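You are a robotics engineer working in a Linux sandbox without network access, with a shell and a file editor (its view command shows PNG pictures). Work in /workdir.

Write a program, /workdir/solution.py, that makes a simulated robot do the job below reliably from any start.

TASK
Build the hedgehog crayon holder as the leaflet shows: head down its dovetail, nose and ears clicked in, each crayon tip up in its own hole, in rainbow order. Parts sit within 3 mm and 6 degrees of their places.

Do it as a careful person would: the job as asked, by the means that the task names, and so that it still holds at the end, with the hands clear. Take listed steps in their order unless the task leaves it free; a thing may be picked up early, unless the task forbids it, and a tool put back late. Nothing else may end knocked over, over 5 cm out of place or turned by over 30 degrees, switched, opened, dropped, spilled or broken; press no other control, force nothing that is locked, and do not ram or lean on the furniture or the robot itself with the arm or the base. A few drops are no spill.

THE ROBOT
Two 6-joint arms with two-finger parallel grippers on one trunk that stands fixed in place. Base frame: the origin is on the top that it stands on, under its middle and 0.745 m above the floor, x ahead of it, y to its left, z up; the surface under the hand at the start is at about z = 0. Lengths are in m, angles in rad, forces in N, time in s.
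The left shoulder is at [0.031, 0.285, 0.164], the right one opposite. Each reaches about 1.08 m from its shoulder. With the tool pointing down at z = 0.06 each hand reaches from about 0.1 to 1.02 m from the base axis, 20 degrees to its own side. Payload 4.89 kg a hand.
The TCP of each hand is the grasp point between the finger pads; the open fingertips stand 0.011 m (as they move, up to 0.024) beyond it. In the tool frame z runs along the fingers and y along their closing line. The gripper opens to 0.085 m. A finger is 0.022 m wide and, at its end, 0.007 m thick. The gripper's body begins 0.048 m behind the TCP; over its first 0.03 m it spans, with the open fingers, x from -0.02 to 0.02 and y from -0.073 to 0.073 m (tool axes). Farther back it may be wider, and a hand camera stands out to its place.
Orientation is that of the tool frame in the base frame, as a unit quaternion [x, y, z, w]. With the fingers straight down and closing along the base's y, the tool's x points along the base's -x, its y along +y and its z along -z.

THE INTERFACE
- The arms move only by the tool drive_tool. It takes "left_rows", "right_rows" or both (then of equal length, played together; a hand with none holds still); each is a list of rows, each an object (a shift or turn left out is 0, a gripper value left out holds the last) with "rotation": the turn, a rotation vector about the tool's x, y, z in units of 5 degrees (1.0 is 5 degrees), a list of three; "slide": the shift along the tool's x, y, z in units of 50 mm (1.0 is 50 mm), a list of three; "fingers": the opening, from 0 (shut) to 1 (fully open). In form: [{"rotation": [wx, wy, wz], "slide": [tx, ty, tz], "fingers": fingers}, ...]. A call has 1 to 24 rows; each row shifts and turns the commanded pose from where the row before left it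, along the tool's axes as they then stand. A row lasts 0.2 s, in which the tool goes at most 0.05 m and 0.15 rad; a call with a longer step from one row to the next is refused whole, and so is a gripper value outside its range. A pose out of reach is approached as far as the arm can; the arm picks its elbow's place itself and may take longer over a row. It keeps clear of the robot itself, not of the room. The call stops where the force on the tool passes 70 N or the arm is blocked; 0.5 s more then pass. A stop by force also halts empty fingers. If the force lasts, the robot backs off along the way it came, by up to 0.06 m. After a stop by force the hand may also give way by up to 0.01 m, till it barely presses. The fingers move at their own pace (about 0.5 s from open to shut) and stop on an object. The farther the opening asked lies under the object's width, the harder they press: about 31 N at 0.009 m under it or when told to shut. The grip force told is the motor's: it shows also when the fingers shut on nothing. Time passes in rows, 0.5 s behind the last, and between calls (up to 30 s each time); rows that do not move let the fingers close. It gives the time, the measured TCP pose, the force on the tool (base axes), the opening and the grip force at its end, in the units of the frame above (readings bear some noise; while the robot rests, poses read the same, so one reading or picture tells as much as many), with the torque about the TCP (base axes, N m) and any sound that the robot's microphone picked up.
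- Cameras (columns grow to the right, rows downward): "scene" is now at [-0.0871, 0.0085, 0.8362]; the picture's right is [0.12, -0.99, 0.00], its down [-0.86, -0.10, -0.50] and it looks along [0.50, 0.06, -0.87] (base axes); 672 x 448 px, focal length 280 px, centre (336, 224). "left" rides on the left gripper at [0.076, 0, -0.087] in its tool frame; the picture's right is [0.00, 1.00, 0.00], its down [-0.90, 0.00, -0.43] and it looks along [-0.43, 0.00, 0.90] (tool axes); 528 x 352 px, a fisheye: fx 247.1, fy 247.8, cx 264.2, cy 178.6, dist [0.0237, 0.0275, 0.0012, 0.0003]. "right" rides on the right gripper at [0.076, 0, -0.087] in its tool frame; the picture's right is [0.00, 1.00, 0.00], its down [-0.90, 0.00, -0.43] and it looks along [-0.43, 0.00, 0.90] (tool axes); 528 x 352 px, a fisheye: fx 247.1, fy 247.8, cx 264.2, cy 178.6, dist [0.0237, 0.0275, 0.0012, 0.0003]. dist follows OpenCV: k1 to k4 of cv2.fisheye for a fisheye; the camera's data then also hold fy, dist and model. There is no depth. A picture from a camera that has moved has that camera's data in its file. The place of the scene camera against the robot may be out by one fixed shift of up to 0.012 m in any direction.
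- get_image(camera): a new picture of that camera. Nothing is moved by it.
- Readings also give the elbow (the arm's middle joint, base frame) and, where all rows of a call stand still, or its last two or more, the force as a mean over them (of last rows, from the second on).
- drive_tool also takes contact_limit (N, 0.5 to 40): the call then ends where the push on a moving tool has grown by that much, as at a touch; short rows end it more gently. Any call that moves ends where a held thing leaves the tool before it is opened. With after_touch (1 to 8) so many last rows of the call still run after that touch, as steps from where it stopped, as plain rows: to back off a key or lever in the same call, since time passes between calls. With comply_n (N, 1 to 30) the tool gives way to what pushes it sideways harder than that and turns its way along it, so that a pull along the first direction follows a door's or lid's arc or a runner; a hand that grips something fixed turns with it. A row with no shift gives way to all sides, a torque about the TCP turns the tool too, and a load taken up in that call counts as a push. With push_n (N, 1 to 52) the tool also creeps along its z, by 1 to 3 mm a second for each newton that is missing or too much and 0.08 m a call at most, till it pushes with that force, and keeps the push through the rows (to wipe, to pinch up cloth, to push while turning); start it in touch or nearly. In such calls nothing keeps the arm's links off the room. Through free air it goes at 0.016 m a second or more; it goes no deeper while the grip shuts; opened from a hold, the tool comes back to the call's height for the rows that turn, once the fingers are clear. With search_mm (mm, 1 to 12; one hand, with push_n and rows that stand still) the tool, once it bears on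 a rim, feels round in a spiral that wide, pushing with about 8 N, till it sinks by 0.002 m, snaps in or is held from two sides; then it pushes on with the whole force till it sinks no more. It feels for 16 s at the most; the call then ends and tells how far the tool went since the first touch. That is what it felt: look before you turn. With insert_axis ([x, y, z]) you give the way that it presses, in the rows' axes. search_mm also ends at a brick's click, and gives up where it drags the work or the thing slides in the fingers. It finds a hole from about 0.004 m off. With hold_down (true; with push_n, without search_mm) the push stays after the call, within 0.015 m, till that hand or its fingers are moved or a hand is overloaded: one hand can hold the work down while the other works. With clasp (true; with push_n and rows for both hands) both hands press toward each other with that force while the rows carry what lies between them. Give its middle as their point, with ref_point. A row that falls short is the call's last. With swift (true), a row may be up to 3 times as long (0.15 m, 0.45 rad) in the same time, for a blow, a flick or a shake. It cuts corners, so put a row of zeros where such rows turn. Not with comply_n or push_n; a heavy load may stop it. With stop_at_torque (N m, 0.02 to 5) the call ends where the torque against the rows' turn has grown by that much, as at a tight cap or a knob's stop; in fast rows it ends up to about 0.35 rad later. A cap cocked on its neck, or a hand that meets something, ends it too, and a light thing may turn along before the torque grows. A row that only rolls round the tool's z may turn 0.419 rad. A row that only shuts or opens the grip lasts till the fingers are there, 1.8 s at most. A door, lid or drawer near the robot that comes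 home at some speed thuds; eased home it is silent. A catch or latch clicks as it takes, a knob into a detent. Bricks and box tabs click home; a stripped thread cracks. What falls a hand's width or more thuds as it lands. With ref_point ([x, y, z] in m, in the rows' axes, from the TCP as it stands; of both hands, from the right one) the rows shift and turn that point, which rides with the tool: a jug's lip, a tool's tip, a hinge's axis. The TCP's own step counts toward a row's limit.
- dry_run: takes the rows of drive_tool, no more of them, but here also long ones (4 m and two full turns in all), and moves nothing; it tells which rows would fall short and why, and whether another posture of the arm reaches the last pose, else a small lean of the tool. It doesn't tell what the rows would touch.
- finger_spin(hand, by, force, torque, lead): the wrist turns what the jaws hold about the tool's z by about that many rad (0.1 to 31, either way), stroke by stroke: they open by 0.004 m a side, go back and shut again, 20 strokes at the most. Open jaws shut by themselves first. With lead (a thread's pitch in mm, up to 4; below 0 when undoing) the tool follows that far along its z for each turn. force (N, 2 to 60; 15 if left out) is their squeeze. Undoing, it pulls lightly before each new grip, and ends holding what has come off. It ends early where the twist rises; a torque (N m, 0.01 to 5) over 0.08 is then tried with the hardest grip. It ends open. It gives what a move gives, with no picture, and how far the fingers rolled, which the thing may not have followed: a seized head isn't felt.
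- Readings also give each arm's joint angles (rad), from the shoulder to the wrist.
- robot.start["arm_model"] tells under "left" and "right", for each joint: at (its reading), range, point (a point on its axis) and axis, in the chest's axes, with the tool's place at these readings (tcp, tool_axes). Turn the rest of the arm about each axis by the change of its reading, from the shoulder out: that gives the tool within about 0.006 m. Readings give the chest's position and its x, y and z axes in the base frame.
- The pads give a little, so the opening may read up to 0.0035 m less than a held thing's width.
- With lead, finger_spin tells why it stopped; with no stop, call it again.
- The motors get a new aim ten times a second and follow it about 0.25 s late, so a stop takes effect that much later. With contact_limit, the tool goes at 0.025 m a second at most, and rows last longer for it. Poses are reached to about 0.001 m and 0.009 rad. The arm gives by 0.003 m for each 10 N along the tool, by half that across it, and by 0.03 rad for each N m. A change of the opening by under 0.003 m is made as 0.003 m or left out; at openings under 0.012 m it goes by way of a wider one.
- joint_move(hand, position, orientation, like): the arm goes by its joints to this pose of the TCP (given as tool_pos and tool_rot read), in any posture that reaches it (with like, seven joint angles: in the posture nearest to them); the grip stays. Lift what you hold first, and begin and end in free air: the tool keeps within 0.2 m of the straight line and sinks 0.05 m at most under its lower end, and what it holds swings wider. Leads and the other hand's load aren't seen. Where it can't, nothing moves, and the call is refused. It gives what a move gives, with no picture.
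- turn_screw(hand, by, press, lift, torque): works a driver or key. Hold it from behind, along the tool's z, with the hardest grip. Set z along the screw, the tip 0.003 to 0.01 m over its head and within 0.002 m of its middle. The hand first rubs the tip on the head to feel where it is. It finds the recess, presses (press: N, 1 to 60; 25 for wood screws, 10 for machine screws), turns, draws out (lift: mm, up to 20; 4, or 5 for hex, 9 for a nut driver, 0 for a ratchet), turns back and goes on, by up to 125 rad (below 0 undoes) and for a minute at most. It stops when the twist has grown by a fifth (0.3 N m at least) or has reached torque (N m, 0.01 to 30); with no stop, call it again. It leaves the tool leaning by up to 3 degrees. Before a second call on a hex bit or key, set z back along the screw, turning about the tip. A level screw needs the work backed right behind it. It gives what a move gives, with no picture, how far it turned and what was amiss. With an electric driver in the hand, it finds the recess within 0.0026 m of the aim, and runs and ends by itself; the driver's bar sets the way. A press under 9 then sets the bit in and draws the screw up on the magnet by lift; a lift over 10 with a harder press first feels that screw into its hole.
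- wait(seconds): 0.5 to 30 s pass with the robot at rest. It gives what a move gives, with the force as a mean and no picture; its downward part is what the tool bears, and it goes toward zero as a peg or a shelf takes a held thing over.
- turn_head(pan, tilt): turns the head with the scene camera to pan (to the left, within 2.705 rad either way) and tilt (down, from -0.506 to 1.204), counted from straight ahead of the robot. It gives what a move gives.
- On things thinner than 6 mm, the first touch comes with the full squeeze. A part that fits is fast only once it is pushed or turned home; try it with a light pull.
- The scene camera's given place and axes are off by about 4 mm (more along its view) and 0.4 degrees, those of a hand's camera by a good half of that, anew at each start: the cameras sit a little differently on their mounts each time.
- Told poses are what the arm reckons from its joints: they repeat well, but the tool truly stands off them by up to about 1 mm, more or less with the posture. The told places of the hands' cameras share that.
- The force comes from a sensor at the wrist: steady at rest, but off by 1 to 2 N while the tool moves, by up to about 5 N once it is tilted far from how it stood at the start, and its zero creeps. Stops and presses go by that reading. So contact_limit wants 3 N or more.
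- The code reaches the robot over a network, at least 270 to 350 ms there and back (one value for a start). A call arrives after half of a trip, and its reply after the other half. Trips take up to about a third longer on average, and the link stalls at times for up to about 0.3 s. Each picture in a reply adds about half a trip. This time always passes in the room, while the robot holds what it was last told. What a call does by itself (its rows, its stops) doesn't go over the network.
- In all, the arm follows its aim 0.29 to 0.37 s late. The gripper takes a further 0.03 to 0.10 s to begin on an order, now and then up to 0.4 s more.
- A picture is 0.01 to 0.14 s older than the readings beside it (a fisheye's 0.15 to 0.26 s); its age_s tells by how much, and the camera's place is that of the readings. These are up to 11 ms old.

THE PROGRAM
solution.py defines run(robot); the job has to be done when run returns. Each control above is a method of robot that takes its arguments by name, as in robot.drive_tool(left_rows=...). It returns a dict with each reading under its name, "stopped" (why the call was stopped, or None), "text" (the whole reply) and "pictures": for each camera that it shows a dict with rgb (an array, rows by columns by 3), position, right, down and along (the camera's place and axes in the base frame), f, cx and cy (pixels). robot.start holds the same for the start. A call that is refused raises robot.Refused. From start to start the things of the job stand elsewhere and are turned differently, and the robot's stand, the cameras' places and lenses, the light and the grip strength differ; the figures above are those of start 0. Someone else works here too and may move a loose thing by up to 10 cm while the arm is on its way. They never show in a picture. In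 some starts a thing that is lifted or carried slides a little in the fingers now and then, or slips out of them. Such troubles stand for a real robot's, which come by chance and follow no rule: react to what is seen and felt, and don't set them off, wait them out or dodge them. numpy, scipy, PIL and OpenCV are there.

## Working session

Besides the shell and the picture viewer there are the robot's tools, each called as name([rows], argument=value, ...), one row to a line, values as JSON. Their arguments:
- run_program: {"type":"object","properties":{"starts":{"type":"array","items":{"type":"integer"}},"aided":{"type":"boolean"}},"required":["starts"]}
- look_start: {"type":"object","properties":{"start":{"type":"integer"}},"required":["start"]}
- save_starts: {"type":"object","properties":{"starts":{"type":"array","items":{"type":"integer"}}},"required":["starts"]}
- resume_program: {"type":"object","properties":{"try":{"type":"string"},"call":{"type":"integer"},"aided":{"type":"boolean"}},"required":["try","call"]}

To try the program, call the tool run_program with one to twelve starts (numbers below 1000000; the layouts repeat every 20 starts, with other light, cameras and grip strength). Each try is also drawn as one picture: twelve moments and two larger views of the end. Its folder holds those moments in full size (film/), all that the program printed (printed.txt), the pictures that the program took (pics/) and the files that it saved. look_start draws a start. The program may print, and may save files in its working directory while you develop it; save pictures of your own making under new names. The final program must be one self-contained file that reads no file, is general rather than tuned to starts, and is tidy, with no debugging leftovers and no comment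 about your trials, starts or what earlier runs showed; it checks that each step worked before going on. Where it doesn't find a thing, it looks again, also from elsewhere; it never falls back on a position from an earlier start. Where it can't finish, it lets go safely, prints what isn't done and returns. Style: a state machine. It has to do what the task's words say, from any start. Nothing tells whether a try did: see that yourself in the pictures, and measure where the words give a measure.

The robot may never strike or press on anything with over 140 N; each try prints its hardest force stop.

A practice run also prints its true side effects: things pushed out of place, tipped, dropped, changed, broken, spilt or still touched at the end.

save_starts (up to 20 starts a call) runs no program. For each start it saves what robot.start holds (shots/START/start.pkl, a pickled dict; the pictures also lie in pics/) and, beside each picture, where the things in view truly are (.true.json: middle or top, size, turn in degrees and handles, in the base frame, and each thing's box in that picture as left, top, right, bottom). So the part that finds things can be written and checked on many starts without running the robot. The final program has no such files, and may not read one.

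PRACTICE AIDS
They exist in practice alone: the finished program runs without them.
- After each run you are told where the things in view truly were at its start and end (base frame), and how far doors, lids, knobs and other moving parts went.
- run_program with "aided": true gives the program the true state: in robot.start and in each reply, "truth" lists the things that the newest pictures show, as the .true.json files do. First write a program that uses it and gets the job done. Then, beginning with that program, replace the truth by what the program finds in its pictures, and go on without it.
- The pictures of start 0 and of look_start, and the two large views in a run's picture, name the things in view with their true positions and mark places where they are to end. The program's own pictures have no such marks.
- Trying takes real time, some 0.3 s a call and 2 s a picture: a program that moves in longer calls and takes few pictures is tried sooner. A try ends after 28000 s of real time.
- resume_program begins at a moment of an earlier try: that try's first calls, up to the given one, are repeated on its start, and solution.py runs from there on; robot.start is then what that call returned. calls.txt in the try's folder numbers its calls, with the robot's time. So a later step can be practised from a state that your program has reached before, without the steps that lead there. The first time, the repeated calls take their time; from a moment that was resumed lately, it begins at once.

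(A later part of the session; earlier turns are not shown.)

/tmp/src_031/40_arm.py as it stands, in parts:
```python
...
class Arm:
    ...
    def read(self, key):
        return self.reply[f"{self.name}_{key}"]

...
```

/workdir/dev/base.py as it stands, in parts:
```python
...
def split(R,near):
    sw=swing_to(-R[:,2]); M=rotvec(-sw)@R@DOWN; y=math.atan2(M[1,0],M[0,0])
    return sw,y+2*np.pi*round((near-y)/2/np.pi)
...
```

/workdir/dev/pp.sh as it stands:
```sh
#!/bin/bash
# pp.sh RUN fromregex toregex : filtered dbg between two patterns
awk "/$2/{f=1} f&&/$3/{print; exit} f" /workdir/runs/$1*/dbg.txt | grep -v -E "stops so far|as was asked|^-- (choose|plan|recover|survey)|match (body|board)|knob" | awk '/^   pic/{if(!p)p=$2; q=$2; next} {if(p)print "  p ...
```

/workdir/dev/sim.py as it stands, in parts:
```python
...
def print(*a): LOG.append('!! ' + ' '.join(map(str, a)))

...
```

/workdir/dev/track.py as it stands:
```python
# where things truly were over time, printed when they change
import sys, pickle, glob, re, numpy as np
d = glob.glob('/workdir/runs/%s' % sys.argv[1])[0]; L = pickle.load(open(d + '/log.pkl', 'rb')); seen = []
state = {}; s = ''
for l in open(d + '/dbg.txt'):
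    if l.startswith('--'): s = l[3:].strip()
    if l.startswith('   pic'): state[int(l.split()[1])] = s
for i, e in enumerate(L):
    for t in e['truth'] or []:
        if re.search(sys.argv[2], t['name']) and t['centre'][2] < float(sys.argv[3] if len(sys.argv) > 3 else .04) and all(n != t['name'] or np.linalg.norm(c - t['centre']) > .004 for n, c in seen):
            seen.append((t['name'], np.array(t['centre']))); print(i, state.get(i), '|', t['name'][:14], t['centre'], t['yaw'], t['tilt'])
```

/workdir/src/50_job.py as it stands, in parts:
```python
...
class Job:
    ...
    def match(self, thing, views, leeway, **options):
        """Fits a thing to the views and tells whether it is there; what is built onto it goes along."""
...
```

```bash
cd /workdir; sed -n 401,510p runs/031_start77/dbg.txt | grep -v "match b" | cut -c1-170 | grep -v "^   pic"; cat dev/ov.py dev/crop.py; sed -n 401,460p runs/031_start77/dbg.txt | grep "pic"
```

```text
-- choose right ear right 1395 #608
-- plan right ear right 1395 #608
-- inspect right ear right 1395 #608
  knob [0.518 0.119 0.008] 0.88 red 0.48
  settle 0.88 0.54 False [-0.11  0.   -0.99] [518.3 121.6  12.3]
  settled right ear [512.3 120.5   7.2] yaw 12.6 err [-5.7 -0.5 -5.8] T 27.0 180
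-- choose right ear left 1434 #618
-- plan right ear left 1434 #618
-- approach right ear left 1450 #621
  match right ear 0.57  [516.4 121.    7.2] yaw 12.1 err [-1.6  0.  -5.8] T 27.0 180
-- take right ear left 1450 #622
  width 14.9 err [-0.62 -0.02  0.38]
-- set_aside right ear left 1460 #626
  lay [1 0 0] (1, 0, 0) [0.455 0.084 0.016]
-- choose right ear left 1474 #632
-- plan right ear left 1474 #632
-- inspect right ear left 1474 #632
  knob [0.455 0.089 0.016] 0.84 red 0.51
  settle 0.84 0.45 False [-0.07  0.   -1.  ] [454.5  88.8  19.9]
  settled right ear [454.   83.8  16.2] yaw 83.9 err [-0.  -5.2 -5.8] T 105.0 180
-- choose right ear left 1481 #638
-- plan right ear left 1481 #638
-- approach right ear left 1490 #640
  match right ear 0.58  [454.   84.   16.2] yaw 86.6 err [ 0.  -5.  -5.8] T 105.0 180
-- take right ear left 1490 #641
  width 14.9 err [-0.39  0.36  0.38]
-- line_up right ear left 1499 #645
  match head 0.84  [364.6  69.3  29. ] yaw 90.3 err [-0.4  0.3  0. ] T -90.0 0
  match right ear 0.47  [378.6  52.4  81.4] yaw 176.6 err [-2.4 -3.6 -4.6] T -39.0 94
  in hand [0. 0. 0.] [0. 0. 0.]
-- insert right ear left 1515 #652
  probe [0. 0.] False [ 0.32 -0.26  2.2 ] stop 0.003
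-- press right ear left 1526 #658
   >> 662 stopped in row 10 (left hand): the force on the tool changed by as much as was asked; the commanded pose now lies on the row's line, as far along as t
   >> 663 stopped in row 7 (left hand): the force on the tool changed by as much as was asked; the commanded pose now lies on the row's line, as far along as th
  press 20 False [-0.3  0.8  1.4] [1.0, 0.4, 1.4]
   >> 664 stopped in row 8 (left hand): the force on the tool changed by as much as was asked; the commanded pose now lies on the row's line, as far along as th
  press 40 False [-0.6  0.7  1.4] [1.3, 0.6, 2.0]
-- verify right ear left 1544 #665
  match head 0.79  [364.7  68.9  29. ] yaw 90.0 err [-0.3 -0.1  0. ] T -90.0 0
  match right ear 0.48  [378.   50.9  51.5] yaw 0.0 err [-3.  -5.1 -4.5] T -46.0 97
  seat [0. 0. 0.] [0. 0. 0.]
  match head 0.71  [364.9  68.9  29. ] yaw 89.8 err [-0.1 -0.1  0. ] T -90.0 0
  match right ear 0.45  [378.3  51.8  51.5] yaw 0.0 err [-2.7 -4.2 -4.5] T -46.0 97
  seat [0. 0. 0.] [0. 0. 0.]
  match head 0.58  [365.2  69.1  29. ] yaw 90.0 err [0.2 0.1 0. ] T -90.0 0
  match right ear 0.45  [378.4  52.3  51.6] yaw 0.0 err [-2.6 -3.7 -4.4] T -46.0 97
  seat [0. 0. 0.] [0. 0. 0.]
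!! right ear: it does not sit in its place
-- recover right ear left 1563 #674
-- survey right ear left 1563 #674
  knob [0.426 0.188 0.016] 0.84 red 0.00
  knob [0.15  0.325 0.007] 0.38 red 0.33
  knob [-0.006  0.056  0.007] 0.75 red 0.08
  knob [-0.008  0.069  0.007] 0.78 red 0.10
  knob [0.276 0.473 0.007] 0.26 red 0.16
  knob [0.426 0.188 0.016] 0.92 red 0.00
  knob [0.15  0.324 0.007] 0.38 red 0.30
  knob [0.276 0.474 0.007] 0.32 red 0.23
-- choose right ear left 1700 #746
-- verify right ear left 1700 #746
  match head 0.58  [363.9  69.   29. ] yaw 90.2 err [-1.1 -0.   0. ] T -90.0 0
  match right ear 0.18  [377.6  51.9  51.5] yaw 0.0 err [-3.4 -4.1 -4.5] T -46.0 97
  seat [0. 0. 0.] [0. 0. 0.]
  match head 0.51  [364.8  69.   29. ] yaw 89.6 err [-0.2  0.   0. ] T -90.0 0
  match right ear 0.54  [379.1  52.9  51.6] yaw 0.0 err [-1.9 -3.1 -4.4] T -46.0 97
  seat [-1.2  0.8  0.1] [0. 0. 0.]
-- accept right ear left 1725 #750
-- choose right ear left 1725 #750
-- plan pink left 1725 #750
-- approach pink right 1746 #756
# overlay: ov.py RUN name size scale idx...   (green: last fit on that picture; red: belief at the time)
exec(open('/workdir/dev/h.py').read())
d = glob.glob('/workdir/runs/%s*' % sys.argv[1])[0]; name = sys.argv[2]; N = int(sys.argv[3]); S = int(sys.argv[4])
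L = pickle.load(open(d + '/log.pkl', 'rb')); F = pickle.load(open(d + '/fits.pkl', 'rb'))
shape = HEAD if name == 'head' else BODY if name == 'body' else CRAYON if name in CRAYON_HUES else PEG
ims = []
for i in map(int, sys.argv[5:]):
    e = L[i]; v = mkview(e, e['mount']); P = [(p, (255, 0, 0)) for n, p in e['things'] if n == name] + [(f[2], (0, 255, 0)) for f in F if f[1] == name and i in f[3]][:1]
    c = np.clip(v.project(Thing('', shape, P[-1][0]).middle).round().astype(int) - N // 2, 0, (528 - N, 352 - N))
    im = e['pic']['rgb'].copy(); im[v.free == 0] = im[v.free == 0] * 0.7 + (0, 0, 50)
    im = cv2.resize(im[c[1]:c[1] + N, c[0]:c[0] + N], None, fx=S, fy=S, interpolation=cv2.INTER_CUBIC)
    for pose, col in P:
        for p in outline(v, Thing('', shape, pose), 3)[1]: cv2.circle(im, tuple(((p - c + .5) * S - .5).round().astype(int).tolist()), 1, col, -1)
    ims.append(im)
k = max(1, 1300 // (N * S))
while len(ims) > k and len(ims) % k: ims.append(ims[0] * 0)
cv2.imwrite('/workdir/v/a.png', np.vstack([np.hstack(ims[i:i + k]) for i in range(0, len(ims), k)])[..., ::-1])
# crop.py RUN x y z size scale idx...
exec(open('/workdir/dev/h.py').read())
d = glob.glob('/workdir/runs/%s*' % sys.argv[1])[0]; P = np.array(list(map(float, sys.argv[2:5]))); N = int(sys.argv[5]); S = int(sys.argv[6])
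L = pickle.load(open(d + '/log.pkl', 'rb')); ims = []
for i in map(int, sys.argv[7:]):
    e = L[i]; v = mkview(e, e['mount'])
    c = np.clip(v.project(P).round().astype(int) - N // 2, 0, (528 - N, 352 - N))
    ims.append(cv2.resize(e['pic']['rgb'][c[1]:c[1] + N, c[0]:c[0] + N], None, fx=S, fy=S, interpolation=cv2.INTER_CUBIC))
k = max(1, 1300 // (N * S))
while len(ims) > k and len(ims) % k: ims.append(ims[0] * 0)
cv2.imwrite('/workdir/v/a.png', np.vstack([np.hstack(ims[i:i + k]) for i in range(0, len(ims), k)])[..., ::-1])
   pic 163 (call 614)
   pic 164 (call 618)
   pic 165 (call 622)
   pic 166 (call 635)
   pic 167 (call 638)
   pic 168 (call 641)
   pic 169 (call 649)
   pic 170 (call 652)
   pic 171 (call 666)
   pic 172 (call 669)
   pic 173 (call 674)
```

```bash
cd /workdir; python - <<'EOF'
import glob,re,collections
st=collections.Counter(); sc=[]
for d in sorted(glob.glob('runs/02[5-9]*')+glob.glob('runs/03*')):
    try: L=open(d+'/dbg.txt').read().split('\n')
    except: continue
    state=None; last=None; snap=None
    for l in L:
        if l.startswith('--'):
            w=l.split(); state=w[1]; name=' '.join(w[2:-3])
            if state=='accept' and ('ear' in name or name=='nose'):
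                st[snap]+=1; sc.append((last,d[5:],name,snap))
        m=re.match(r'  press (\d+) (?:(?:True|False) )?(True|False) \[',l)
        if m: snap=m.group(2)
        m=re.match(r'  match (nose|\w+ ear) (\S+)',l)
        if m: last=float(m.group(2))
print(st); sc.sort(); print(sc[:14]); print([s for s in sc if s[3]=='False'])
EOF
```

```text
Counter({'True': 147, 'False': 1})
[(0.54, '031_start77', 'right ear', 'False'), (0.69, '025_start22', 'left ear', 'True'), (0.71, '025_start21', 'right ear', 'True'), (0.72, '030_start68', 'right ear', 'True'), (0.74, '025_start28', 'left ear', 'True'), (0.74, '026_start36', 'right ear', 'True'), (0.74, '029_start37', 'right ear', 'True'), (0.74, '029_start53', 'right ear', 'True'), (0.74, '030_start66', 'right ear', 'True'), (0.75, '025_start24', 'right ear', 'True'), (0.75, '025_start33', 'right ear', 'True'), (0.75, '026_start20', 'right ear', 'True'), (0.75, '030_start61', 'right ear', 'True'), (0.76, '025_start25', 'left ear', 'True')]
[(0.54, '031_start77', 'right ear', 'False')]
```

```bash
cd /workdir; dev/pp.sh 031_start72 "plan red" "NEVER" 150 | grep -v "^  *>> .*stopped in row" | head -120
```

```text
-- approach red right 2798 #1202
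  pics 244-244
  match red 0.73 col 0.05 [ 409.9 -156.7   53. ] yaw 176.7 err [-0.1  0.3  0. ] T -90.0 9
!! red: it has been moved
  pics 245-252
  rod [ 0.419 -0.173  0.05 ] [-0.    0.15 -0.99] 0.78
-- inspect red left 2845 #1232
  pics 253-255
  rod [ 0.399 -0.154  0.05 ] [ 0.   -0.16  0.99] 0.72
  settle 0.72 0.37 True [-0.17  0.    0.99] [ 409.8 -157.2   52.8]
  settled red [ 410.1 -157.3   53.8] yaw -88.7 err [ 0.1 -0.3  0.8] T -90.0 9
-- approach red right 2890 #1246
  pics 256-256
  match red 0.65 col 0.05 [ 409.7 -159.7   55.8] yaw -86.6 err [-0.3 -2.7  2.8] T -90.0 9
-- take red right 2890 #1247
  width 13.5 err [-0.52 -0.45 -0.2 ]
-- line_up red right 2899 #1251
   >> 1253 heard: thud
DROP red [ 0.386 -0.09   0.152]
!! red: test drop
  pics 257-264
  rod [ 0.335 -0.083  0.05 ] [-0.46  0.89  0.02] 0.76
-- inspect red left 2951 #1282
  pics 265-267
  rod [ 0.336 -0.087  0.05 ] [-0.45  0.89 -0.01] 0.86
  settle 0.86 0.90 False [-1.    0.   -0.01] [336.8 -82.9  15.4]
  settled red [336.1 -82.3  16. ] yaw 116.7 err [-0.9 -0.3 -0. ] T 27.0 90
-- approach red right 3003 #1297
  pics 268-268
  match red 0.94 col 0.02 [336.3 -82.   16. ] yaw 116.7 err [-0.7 -0.  -0. ] T 27.0 90
-- take red right 3003 #1298
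!! red: the fingers met something on the way down
  pics 269-276
  rod [ 0.333 -0.081  0.05 ] [-0.45  0.89  0.03] 0.76
-- inspect red left 3052 #1327
  pics 277-279
  rod [ 0.336 -0.087  0.05 ] [-0.45  0.89 -0.01] 0.85
  settle 0.85 0.89 False [-1.    0.   -0.01] [336.6 -82.8  15.3]
  settled red [335.9 -82.1  16. ] yaw 116.6 err [-0.1 -0.1 -0. ] T 27.0 90
-- approach red right 3104 #1342
  pics 280-280
  match red 0.95 col 0.02 [335.9 -82.1  16. ] yaw 116.7 err [-0.1 -0.1 -0. ] T 27.0 90
-- take red right 3104 #1343
!! red: the fingers met something on the way down
  pics 281-288
  rod [ 0.346 -0.083  0.05 ] [-0.45  0.89  0.03] 0.69
  pics 289-302
  rod [ 0.333 -0.083  0.05 ] [-0.45  0.89  0.  ] 0.66
-- inspect red right 3235 #1418
  pics 303-305
  rod [ 0.337 -0.088  0.05 ] [-0.45  0.9  -0.01] 0.88
  settle 0.88 0.89 False [-1.    0.   -0.01] [336.4 -82.8  15.2]
  settled red [335.7 -82.1  16. ] yaw 116.5 err [-0.3 -0.1 -0. ] T 27.0 90
-- approach red right 3282 #1430
  pics 306-306
  match red 0.94 col 0.02 [335.8 -82.1  16. ] yaw 116.6 err [-0.2 -0.1 -0. ] T 27.0 90
-- take red right 3282 #1431
!! red: the fingers met something on the way down
  pics 307-314
  rod [ 0.345 -0.087  0.05 ] [-0.46  0.89 -0.  ] 0.69
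  pics 315-328
  rod [ 0.338 -0.087  0.05 ] [-0.45  0.89 -0.02] 0.77
-- inspect red right 3430 #1510
  pics 329-331
  rod [ 0.335 -0.086  0.05 ] [-0.45  0.9  -0.01] 0.88
  settle 0.88 0.91 False [-1.    0.   -0.01] [336.2 -82.7  15.6]
  settled red [335.6 -82.   16. ] yaw 116.5 err [-0.4 -0.  -0. ] T 27.0 90
-- approach red right 3479 #1522
  pics 332-332
  match red 0.95 col 0.03 [335.5 -81.6  16. ] yaw 116.6 err [-0.5  0.4 -0. ] T 27.0 90
-- take red right 3479 #1523
  width 13.5 err [-0.08 -0.77 -0.12]
-- set_aside red right 3490 #1527
  lay [1 0 0] (1, 0, 0) [0.452 0.152 0.016]
-- inspect red right 3507 #1534
  pics 333-335
  rod [0.454 0.195 0.05 ] [ 0.05  1.   -0.  ] 0.92
  settle 0.92 0.91 False [-1.  0. -0.] [457.3 196.7  16.4]
  settled red [457.2 197.7  16. ] yaw 87.3 err [-0.8  0.7 -0. ] T -3.0 90
-- approach red left 3552 #1550
  pics 336-336
  match red 0.94 col 0.02 [457.2 197.4  16. ] yaw 87.4 err [-0.8  0.4 -0. ] T -3.0 90
-- take red left 3552 #1551
  width 13.5 err [0.53 0.4  0.7 ]
-- line_up red left 3561 #1555
  pics 337-338
  match red 0.84 col 0.11 [319.6  79.2 153.3] yaw 144.4 err [-1.4 -0.8  2.3] T 85.0 17
  in hand [3.67 0.09 1.32] [ 0.  -0.3  0. ]
-- insert red left 3576 #1562
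  wriggle 24.6 24.4
  probe [0. 0.] True [-0.36  0.77 24.35] stop 0.0
  wriggle 24.0 24.1
  probe [-1.8  0. ] True [-2.36  0.77 24.1 ] stop 0.0
  wriggle 24.3 24.2
  probe [1.8 0. ] True [ 1.75  0.71 24.22] stop 0.0
  wriggle 23.8 23.2
  probe [ 0.  -1.8] True [ 0.12 -0.98 23.18] stop 0.0
  wriggle 23.7 23.3
  probe [0.  1.8] True [-0.12  3.22 23.25] stop 0.0
  wriggle 23.3 22.5
  probe [-1.8 -1.8] True [-1.79 -0.87 22.49] stop 0.0
  wriggle 22.8 21.8
  probe [-1.8  1.8] True [-1.7   1.89 21.79] stop 0.0
  wriggle 22.8 22.5
  probe [ 1.8 -1.8] True [ 2.27 -1.69 22.5 ] stop 0.0
  wriggle 22.8 22.3
  probe [1.8 1.8] True [ 1.67  2.2  22.33] stop 0.0
  wriggle 22.9 22.5
  probe [-3.6  0. ] True [-3.35  0.62 22.52] stop 0.0
  wriggle 22.1 21.9
  probe [3.6 0. ] True [ 3.76  0.79 21.88] stop 0.0
GAVE UP red
!! Not done: red
cpu 510 calls 1606
```

```bash
cd /workdir; python dev/crop.py 031_start72 0.336 -0.082 0.016 220 3 265 266 268 332; grep -A3 "take red right 3003" runs/031_start72/dbg.txt | cut -c1-250; grep "match board\|match body" runs/031_start72/dbg.txt | tail -12 | cut -c1-120; python - <<'EOF'
import glob,re,collections
sc=collections.defaultdict(list)
for d in sorted(glob.glob('runs/02[5-9]*')+glob.glob('runs/03*')):
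    try: L=open(d+'/dbg.txt').read().split('\n')
    except: continue
    for l in L:
        if l.startswith('--'): state=l.split()[1]
        m=re.match(r'  match (nose|\w+ ear) (\S+) .* err \[(.*)\] T \S+ (\d+)',l)
        if m: sc[state].append((float(m.group(2)),round(sum(float(x)**2 for x in m.group(3).split())**.5,1),d[5:8]+d[-2:]))
for k,v in sc.items(): print(k,len(v),sorted(v)[:16])
EOF
```

```text
-- take red right 3003 #1298
   >> 1299 stopped in row 14 (right hand): the force on the tool changed by as much as was asked; the commanded pose now lies on the row's line, as far along as 
!! red: the fingers met something on the way down
-- recover red right 3007 #1299
  match board 0.70  [358.   25.4  17.5] yaw 0.0 err [ 13.  -24.6   4.5] T -90.0 0
  match body 0.80  [359.3  28.   38. ] yaw 87.6 err [-0.7  0.  -0. ] T -93.0 0
  match board 0.70  [357.6  25.4  17.5] yaw 0.0 err [ 12.6 -24.6   4.5] T -90.0 0
  match body 0.80  [359.2  28.3  38. ] yaw 87.6 err [-0.8  0.3 -0. ] T -93.0 0
  match board 0.67  [357.7  25.6  17.5] yaw 0.0 err [ 13.7 -24.4   4.5] T -90.0 0
  match body 0.80  [359.2  28.3  38. ] yaw 87.6 err [-0.8  0.3 -0. ] T -93.0 0
  match board 0.66  [357.8  25.4  17.5] yaw 0.0 err [ 13.8 -24.6   4.5] T -90.0 0
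  match body 0.79  [358.8  28.1  38. ] yaw 87.5 err [-1.2  0.1 -0. ] T -93.0 0
  match board 0.67  [357.3  25.5  17.5] yaw 0.0 err [ 13.3 -24.5   4.5] T -90.0 0
  match body 0.79  [358.8  28.1  38. ] yaw 87.5 err [-1.2  0.1 -0. ] T -93.0 0
  match board 0.63  [357.3  25.2  17.5] yaw 0.0 err [ 13.3 -24.8   4.5] T -90.0 0
  match body 0.76  [359.2  26.5  38. ] yaw 86.9 err [-0.8 -1.5 -0. ] T -93.0 0
inspect 145 [(0.65, 5.1, '02523'), (0.69, 0.7, '02539'), (0.69, 1.0, '02523'), (0.7, 1.2, '02523'), (0.71, 0.9, '02523'), (0.71, 1.2, '02523'), (0.72, 1.8, '02533'), (0.73, 0.7, '02535'), (0.73, 0.7, '02539'), (0.73, 0.9, '02523'), (0.73, 1.0, '02523'), (0.73, 1.1, '02523'), (0.73, 1.1, '02523'), (0.74, 0.3, '02524'), (0.74, 0.3, '02535'), (0.74, 0.4, '02533')]
approach 364 [(0.06, 69.7, '02631'), (0.4, 8.4, '02955'), (0.52, 7.0, '02931'), (0.55, 0.8, '02937'), (0.55, 6.1, '03067'), (0.56, 1.5, '03067'), (0.57, 6.0, '03177'), (0.58, 2.1, '03061'), (0.58, 7.7, '03177'), (0.59, 1.7, '03069'), (0.59, 6.8, '02636'), (0.6, 0.3, '02638'), (0.6, 0.5, '02626'), (0.6, 0.5, '03068'), (0.61, 1.4, '03068'), (0.61, 2.1, '03067')]
line_up 151 [(0.41, 2.0, '02539'), (0.47, 6.3, '03177'), (0.51, 1.1, '02535'), (0.54, 1.4, '02953'), (0.55, 1.0, '02627'), (0.57, 0.9, '03064'), (0.57, 1.6, '02947'), (0.58, 1.6, '02521'), (0.58, 1.8, '03062'), (0.58, 2.4, '02530'), (0.58, 2.5, '02623'), (0.59, 1.2, '03069'), (0.59, 1.4, '02525'), (0.59, 1.7, '02522'), (0.6, 0.6, '02631'), (0.6, 2.4, '02950')]
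verify 152 [(0.18, 7.0, '03177'), (0.45, 6.3, '03177'), (0.45, 6.7, '03177'), (0.48, 7.4, '03177'), (0.54, 5.7, '03177'), (0.69, 1.0, '02522'), (0.71, 0.7, '02521'), (0.72, 1.2, '03068'), (0.74, 0.6, '02953'), (0.74, 0.9, '02937'), (0.74, 1.0, '03066'), (0.74, 1.3, '02528'), (0.74, 1.3, '02636'), (0.75, 0.6, '02524'), (0.75, 1.0, '03061'), (0.75, 1.2, '02620')]
review 156 [(0.78, 1.3, '02525'), (0.81, 1.1, '02638'), (0.81, 1.2, '02525'), (0.82, 1.2, '02525'), (0.83, 2.2, '02953'), (0.85, 0.6, '03065'), (0.85, 1.1, '02525'), (0.85, 1.1, '02539'), (0.86, 0.6, '03170'), (0.86, 1.0, '02525'), (0.86, 1.3, '02533'), (0.86, 1.4, '03067'), (0.87, 0.6, '02959'), (0.87, 0.6, '02959'), (0.87, 0.7, '03068'), (0.87, 0.8, '02525')]
```

View /workdir/v/a.png

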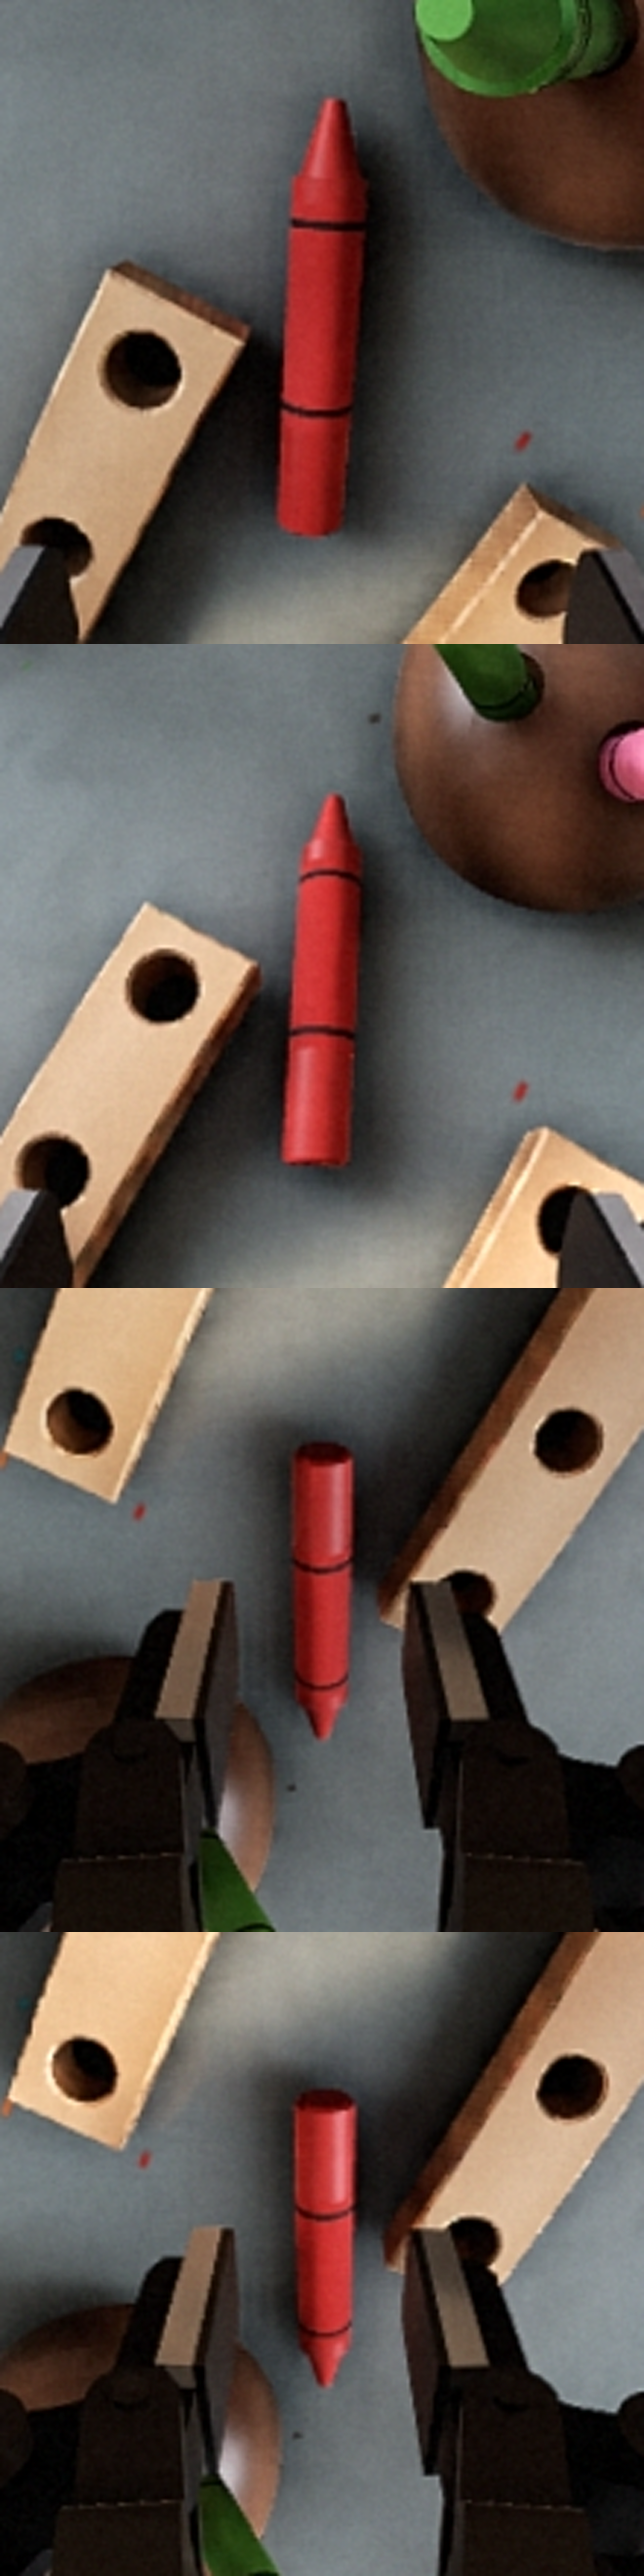

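```bash
cd /workdir; dev/pp.sh 031_start73 "DROP head" "GAVE UP" 150 | grep -v "^  *>> .*stopped in row" | head -40; echo ======; dev/pp.sh 031_start79 "DROP head" "GAVE UP" 150 | grep -v "^  *>> .*stopped in row" | head -70; python dev/track.py 031_start79 head | tail -12;  python dev/track.py 031_start73 head | tail -5
```

```text
DROP head [ 0.369 -0.103  0.102]
!! head: test drop
  pics 20-27
  toppled [ 0.481 -0.104  0.009] 0.39 [ 0.85 -0.53 -0.  ]
  pics 28-41
  toppled [ 0.481 -0.104  0.009] 0.46 [ 0.71  0.   -0.71]
-- inspect head left 330 #149
  pics 42-44
  toppled [ 0.481 -0.104  0.009] 0.25 [-0.  1.  0.]
!! head: it is not seen where it was expected
  pics 45-52
  toppled [ 0.481 -0.102  0.009] 0.39 [ 0. -1.  0.]
  pics 53-66
  toppled [ 0.481 -0.104  0.009] 0.45 [ 0.71 -0.   -0.71]
-- inspect head right 556 #233
  pics 67-69
  toppled [ 0.481 -0.102  0.009] 0.22 [ 0. -1.  0.]
!! head: it is not seen where it was expected
  pics 70-77
  toppled [ 0.481 -0.102  0.009] 0.38 [ 0. -1.  0.]
  pics 78-91
  toppled [ 0.481 -0.104  0.009] 0.46 [ 0.71 -0.   -0.71]
-- inspect head right 773 #314
  pics 92-94
  toppled [ 0.481 -0.102  0.009] 0.23 [ 0. -1.  0.]
!! head: it is not seen where it was expected
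  pics 95-102
  toppled [ 0.481 -0.105  0.009] 0.40 [ 0.71  0.   -0.71]
  pics 103-116
  toppled [ 0.481 -0.104  0.009] 0.43 [ 0.71  0.   -0.71]
-- inspect head right 992 #396
  pics 117-119
  toppled [ 0.481 -0.105  0.009] 0.23 [-0.51  0.   -0.86]
!! head: it is not seen where it was expected
  pics 120-127
  toppled [ 0.481 -0.105  0.009] 0.38 [ 0.71  0.   -0.71]
  pics 128-141
  toppled [ 0.481 -0.104  0.009] 0.43 [ 0.71  0.   -0.71]
-- inspect head right 1209 #478
  pics 142-144
======
DROP head [ 0.312 -0.206  0.093]
!! head: test drop
  pics 20-27
  toppled [ 0.314 -0.252  0.009] 0.61 [0. 1. 0.]
-- inspect head right 255 #106
  pics 28-30
  toppled [ 0.314 -0.254  0.009] 0.67 [0. 1. 0.]
  settle 0.71 0.68 True [0.04 1.   0.01] [ 317.2 -254.7   36.3]
  settled head [ 320.3 -261.1   36. ] yaw -43.1 err [ 0.3 -0.1 -1. ] T 136.0 90
-- approach head right 333 #117
  pics 31-31
  match head 0.71  [ 319.5 -261.    36. ] yaw -43.3 err [-0.5 -0.  -1. ] T 136.0 90
-- take head right 333 #118
  width 40.0 err [ 0.61 -0.26 -0.03]
-- set_aside head right 343 #122
  lay [ 0.38 -0.93  0.  ] (0.38, -0.93, 0) [0.395 0.107 0.042]
-- inspect head right 367 #130
  pics 32-34
  toppled [0.406 0.132 0.009] 0.67 [-0.38  0.93  0.  ]
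  settle 0.75 0.67 False [-0.33  0.94  0.01] [401.2 133.8  33.5]
  settled head [401.3 140.6  31.5] yaw 111.4 err [-0.7 -0.4  0.5] T -68.0 90
-- approach head left 431 #145
  pics 35-35
  match head 0.81  [401.8 140.9  31.5] yaw 111.8 err [-0.2 -0.1  0.5] T -68.0 90
-- take head left 431 #146
  width 40.0 err [-1.22 -0.83  0.67]
-- set_aside head left 442 #150
  lay [ 0.9  0.  -1. ] (0, 0, -1) [0.403 0.111 0.009]
-- inspect head left 456 #156
  pics 36-36
  match head 0.12  [405.  140.1  29. ] yaw 89.9 err [-58.  -38.9  12. ] T -19.0 161
  pics 37-38
  toppled [0.432 0.191 0.009] 0.22 [-0.38  0.93  0.  ]
!! head: it is not seen where it was expected
  pics 39-46
  match head 0.00  [ 555.3 -209.8   29. ] yaw 63.0 err [  91.3 -378.8   12. ] T -23.0 161
  toppled [0.435 0.18  0.009] 0.39 [0.85 0.53 0.  ]
  pics 47-60
  toppled [0.434 0.181 0.009] 0.37 [-0.38  0.93  0.  ]
!! head: it is not found
  pics 61-68
  match head 0.00  [ 555.3 -209.8   29. ] yaw 63.0 err [  91.3 -378.8   12. ] T -23.0 161
  toppled [0.434 0.181 0.009] 0.37 [0.85 0.53 0.  ]
  pics 69-82
  toppled [0.434 0.181 0.009] 0.34 [-0.38  0.93  0.  ]
!! head: it is not found
  pics 83-90
  toppled [0.434 0.18  0.009] 0.41 [ 0.85 -0.53  0.  ]
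  pics 91-104
  toppled [0.434 0.18  0.009] 0.36 [-0.38  0.93  0.  ]
!! head: it is not found
GAVE UP head
0 survey head left 11 #5 | hedgehog head [0.263, 0.014, 0.029] 1.0 0
20 survey head left 209 #79 | hedgehog head [0.32, -0.261, 0.037] 136.0 90
32 inspect head right 367 #130 | hedgehog head [0.402, 0.141, 0.031] -68.0 90
36 inspect head left 456 #156 | hedgehog head [0.463, 0.179, 0.017] -19.0 161
38 inspect head left 456 #156 | hedgehog head [0.464, 0.169, 0.017] -23.0 161
0 survey head left 11 #4 | hedgehog head [0.458, 0.209, 0.029] -152.0 0
20 survey head left 190 #77 | hedgehog head [0.508, -0.105, 0.02] 173.0 141
```

```bash
cd /workdir; python dev/crop.py 031_start79 0.45 0.16 0.016 200 2 35 36 37; cp v/a.png v/b.png; python dev/crop.py 031_start73 0.5 -0.105 0.016 200 2 42 43 44;  python - <<'EOF'
import cv2,numpy as np
cv2.imwrite('/workdir/v/a.png',np.vstack([cv2.imread('/workdir/v/b.png'),cv2.imread('/workdir/v/a.png')]))
EOF
sed -n '/set_aside head left 442/,/inspect head left 456/p' runs/031_start79/dbg.txt | cut -c1-200
```

```text
-- set_aside head left 442 #150
  lay [ 0.9  0.  -1. ] (0, 0, -1) [0.403 0.111 0.009]
   >> 154 stopped in row 6 (left hand): the force on the tool changed by as much as was asked; the commanded pose now lies on the row's line, as far along as th
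-- choose head left 456 #156
-- plan head left 456 #156
-- inspect head left 456 #156
```

View /workdir/v/a.png

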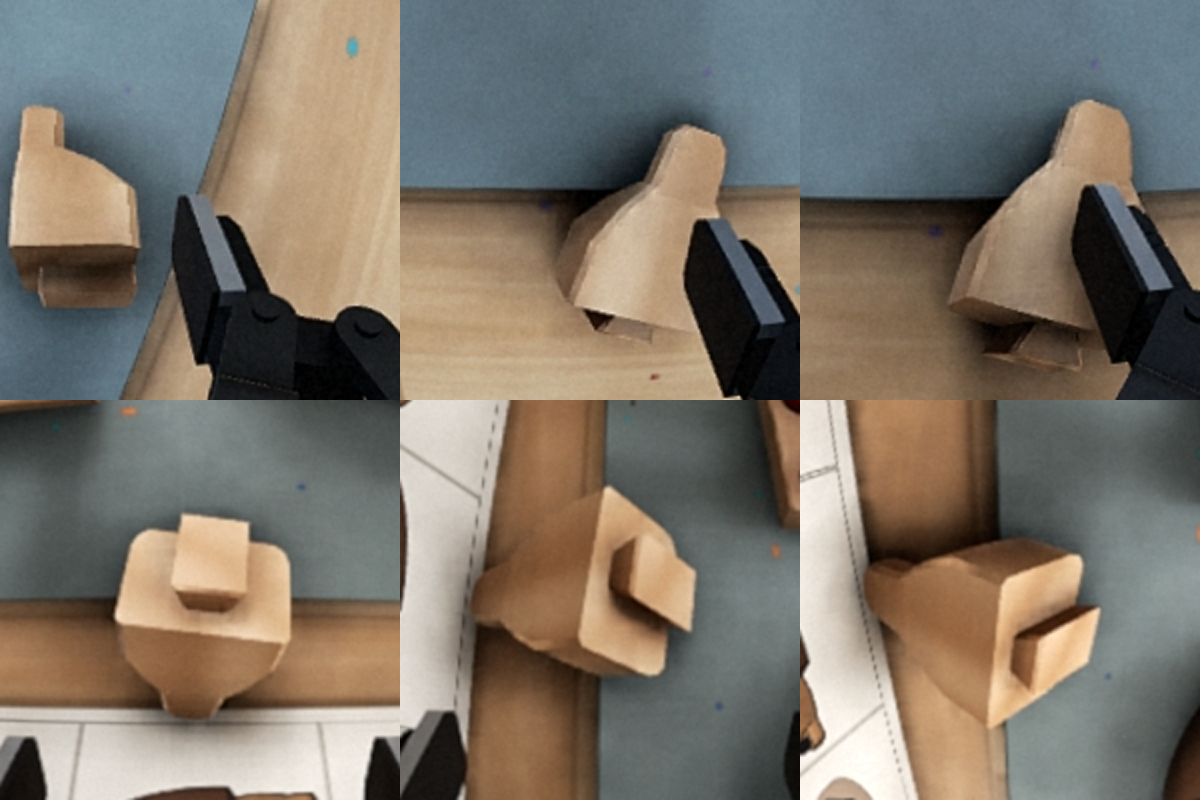

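```bash
cd /workdir; awk '/inspect nose/{f=1} /GAVE UP nose/{print; exit} f' runs/031_start77/dbg.txt | grep -v -E "stops so far|as was asked|^-- (choose|plan|recover|survey)|match (body|board)" | awk '/^   pic/{if(!p)p=$2; q=$2; next} {if(p)print "  pics "p"-"q; p=""; print}' | cut -c1-130 | head -120; python dev/track.py 031_start77 nose | tail
```

```text
-- inspect nose left 230 #91
  pics 23-24
!! nose: it is not seen where it was expected
  pics 25-32
  knob [0.465 0.116 0.016] 0.89 red 0.45
  knob [0.441 0.336 0.016] 0.82 red 0.02
  knob [0.52  0.155 0.008] 0.82 red 0.58
-- inspect nose right 286 #124
  pics 33-34
  knob [0.442 0.337 0.016] 0.83 red 0.00
  settle 0.83 0.82 False [-0.99  0.   -0.16] [442.8 334.6  17. ]
  settled nose [443.1 333.5  16.2] yaw 110.3 err [ 0.1  0.5 -0.8] T 21.0 90
-- approach nose left 333 #135
  pics 35-35
  match nose 0.79  [443.3 333.8  16.2] yaw 112.8 err [ 0.3  0.8 -0.8] T 21.0 90
-- take nose left 333 #136
  width 14.3 err [ 0.13  0.12 -0.44]
-- line_up nose left 342 #140
DROP nose [0.418 0.221 0.091]
!! nose: test drop
  pics 36-43
  knob [0.465 0.116 0.016] 0.84 red 0.47
  knob [0.509 0.233 0.009] 0.73 red 0.18
  knob [0.519 0.156 0.008] 0.80 red 0.52
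-- inspect nose right 393 #170
  pics 44-45
  knob [0.51  0.235 0.009] 0.58 red 0.44
!! nose: it is not seen where it was expected
  pics 46-53
  knob [0.465 0.116 0.016] 0.87 red 0.47
  knob [0.521 0.155 0.007] 0.84 red 0.56
  knob [0.15  0.325 0.007] 0.36 red 0.36
  knob [0.509 0.235 0.009] 0.74 red 0.21
-- inspect nose right 476 #205
  pics 54-55
  knob [0.509 0.235 0.009] 0.69 red 0.46
!! nose: it is not seen where it was expected
  pics 56-63
  knob [0.465 0.116 0.016] 0.89 red 0.44
  knob [0.521 0.155 0.007] 0.88 red 0.46
  knob [0.15  0.326 0.007] 0.48 red 0.37
  knob [0.509 0.234 0.009] 0.77 red 0.27
  pics 64-77
  knob [0.465 0.116 0.016] 0.87 red 0.43
  knob [0.52  0.155 0.008] 0.79 red 0.51
  knob [0.149 0.325 0.007] 0.40 red 0.35
  knob [0.509 0.234 0.009] 0.71 red 0.35
  knob [0.275 0.473 0.007] 0.34 red 0.21
  knob [ 0.551 -0.48   0.007] 0.37 red 0.20
!! nose: it is not found
  pics 78-85
  knob [0.465 0.116 0.016] 0.88 red 0.45
  knob [0.52  0.155 0.008] 0.91 red 0.48
  knob [0.15  0.326 0.007] 0.42 red 0.36
  knob [0.509 0.234 0.009] 0.74 red 0.22
  pics 86-99
  knob [0.465 0.116 0.016] 0.87 red 0.43
  knob [0.52  0.155 0.008] 0.78 red 0.49
  knob [0.15  0.325 0.007] 0.37 red 0.33
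  knob [0.508 0.233 0.01 ] 0.68 red 0.30
-- inspect nose left 812 #356
  pics 100-101
  knob [0.509 0.237 0.009] 0.76 red 0.38
!! nose: it is not seen where it was expected
  pics 102-109
  knob [0.465 0.116 0.016] 0.86 red 0.48
  knob [0.521 0.155 0.007] 0.83 red 0.55
  knob [0.15  0.325 0.007] 0.38 red 0.27
  knob [0.509 0.234 0.009] 0.75 red 0.26
  pics 110-123
  knob [0.465 0.116 0.016] 0.89 red 0.44
  knob [0.52  0.155 0.008] 0.78 red 0.49
  knob [0.149 0.325 0.007] 0.39 red 0.41
  knob [0.275 0.473 0.007] 0.32 red 0.18
  knob [0.509 0.234 0.009] 0.71 red 0.21
-- inspect nose left 989 #434
  pics 124-125
  knob [0.51  0.235 0.009] 0.59 red 0.29
  settle 0.58 0.48 True [-0.77  0.    0.64] [508.7 231.6   7.9]
  settled nose [508.2 231.    7.3] yaw 54.0 err [-2.8 -3.  -5.7] T 145.0 180
-- approach nose left 1041 #443
  pics 126-126
  match nose 0.62  [508.9 232.    8. ] yaw 52.7 err [-2.1 -2.  -5. ] T 145.0 180
-- take nose left 1041 #444
  width 14.3 err [0.44 0.09 0.74]
-- set_aside nose left 1051 #448
  lay [1 0 0] (1, 0, 0) [0.427 0.172 0.016]
GAVE UP nose
0 survey head left 11 #4 | hedgehog nose [0.381, 0.328, 0.016] -89.0 90
23 inspect nose left 230 #91 | hedgehog nose [0.443, 0.333, 0.017] 21.0 90
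36 survey nose left 351 #144 | hedgehog nose [0.511, 0.234, 0.013] 145.0 180
127 survey left ear left 1062 #454 | hedgehog nose [0.427, 0.192, 0.017] -179.0 90
```

```bash
cd /workdir; python dev/crop.py 031_start77 0.511 0.234 0.01 70 3 44 45 54 55 100 101; cp v/a.png v/b.png; python dev/crop.py 031_start77 0.518 0.121 0.01 70 3 163 164 165 163 164 165;  cp v/a.png v/c.png;  python dev/crop.py 031_start79 0.261 -0.324 0.06 140 3 $(awk '/DROP orange/{f=1} f&&/^   pic/{print $2}' runs/031_start79/dbg.txt | head -4 | tail -3); python - <<'EOF'
import cv2,numpy as np
cv2.imwrite('/workdir/v/a.png',np.vstack([cv2.imread('/workdir/v/%s.png'%k) for k in 'bca']))
EOF
dev/pp.sh 031_start79 "DROP orange" "GAVE UP" 150 | head -40; python dev/track.py 031_start79 orange | tail -5
```

```text
DROP orange [ 0.267 -0.291  0.139]
!! orange: test drop
  pics 146-153
  rod [0.478 0.124 0.05 ] [-0.36 -0.93 -0.06] 0.37
  toppled [0.434 0.18  0.009] 0.39 [-0.38  0.93  0.  ]
  pics 154-167
  rod [0.479 0.139 0.05 ] [-0.39 -0.92  0.01] 0.45
  toppled [ 0.264 -0.355  0.009] 0.35 [0.85 0.53 0.  ]
!! orange: it is not found
  pics 168-175
  rod [0.482 0.145 0.05 ] [-0.03  0.17  0.98] 0.42
  toppled [0.434 0.18  0.009] 0.36 [ 0.  1. -0.]
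  pics 176-189
  toppled [ 0.267 -0.339  0.009] 0.31 [0.85 0.53 0.  ]
-- approach orange right 1882 #732
  pics 190-190
  match orange 0.28 col 0.06 [ 258.7 -352.7   53. ] yaw 3.2 err [ -2.3 -28.7 -16. ] T -89.0 0
-- take orange right 1882 #733
  width 0.0 err [-0.21  0.1  -0.82]
!! orange: the fingers did not close on it as planned
  pics 191-198
  rod [0.479 0.143 0.05 ] [ 0.55 -0.05 -0.83] 0.39
  toppled [0.434 0.18  0.009] 0.37 [ 0.  1. -0.]
  pics 199-212
  rod [0.481 0.14  0.05 ] [ 0.38  0.92 -0.01] 0.49
  toppled [0.434 0.182 0.009] 0.33 [0.85 0.53 0.  ]
!! orange: it is not found
  pics 213-220
  match head 0.00  [ 554.1 -209.8   29. ] yaw 63.0 err [  90.1 -378.8   12. ] T -23.0 161
  rod [0.478 0.134 0.05 ] [-0.26 -0.43  0.86] 0.63
  toppled [0.434 0.181 0.009] 0.34 [ 0.  1. -0.]
  pics 221-234
  toppled [0.434 0.181 0.009] 0.35 [-0.38  0.93  0.  ]
-- approach orange right 2256 #885
  pics 235-235
  match orange 0.27 col 0.06 [ 259.7 -352.7   53. ] yaw -22.6 err [ -1.3 -28.7 -16. ] T -89.0 0
-- take orange right 2256 #886
  width 0.0 err [0.35 0.25 0.18]
!! orange: the fingers did not close on it as planned
  pics 236-243
```

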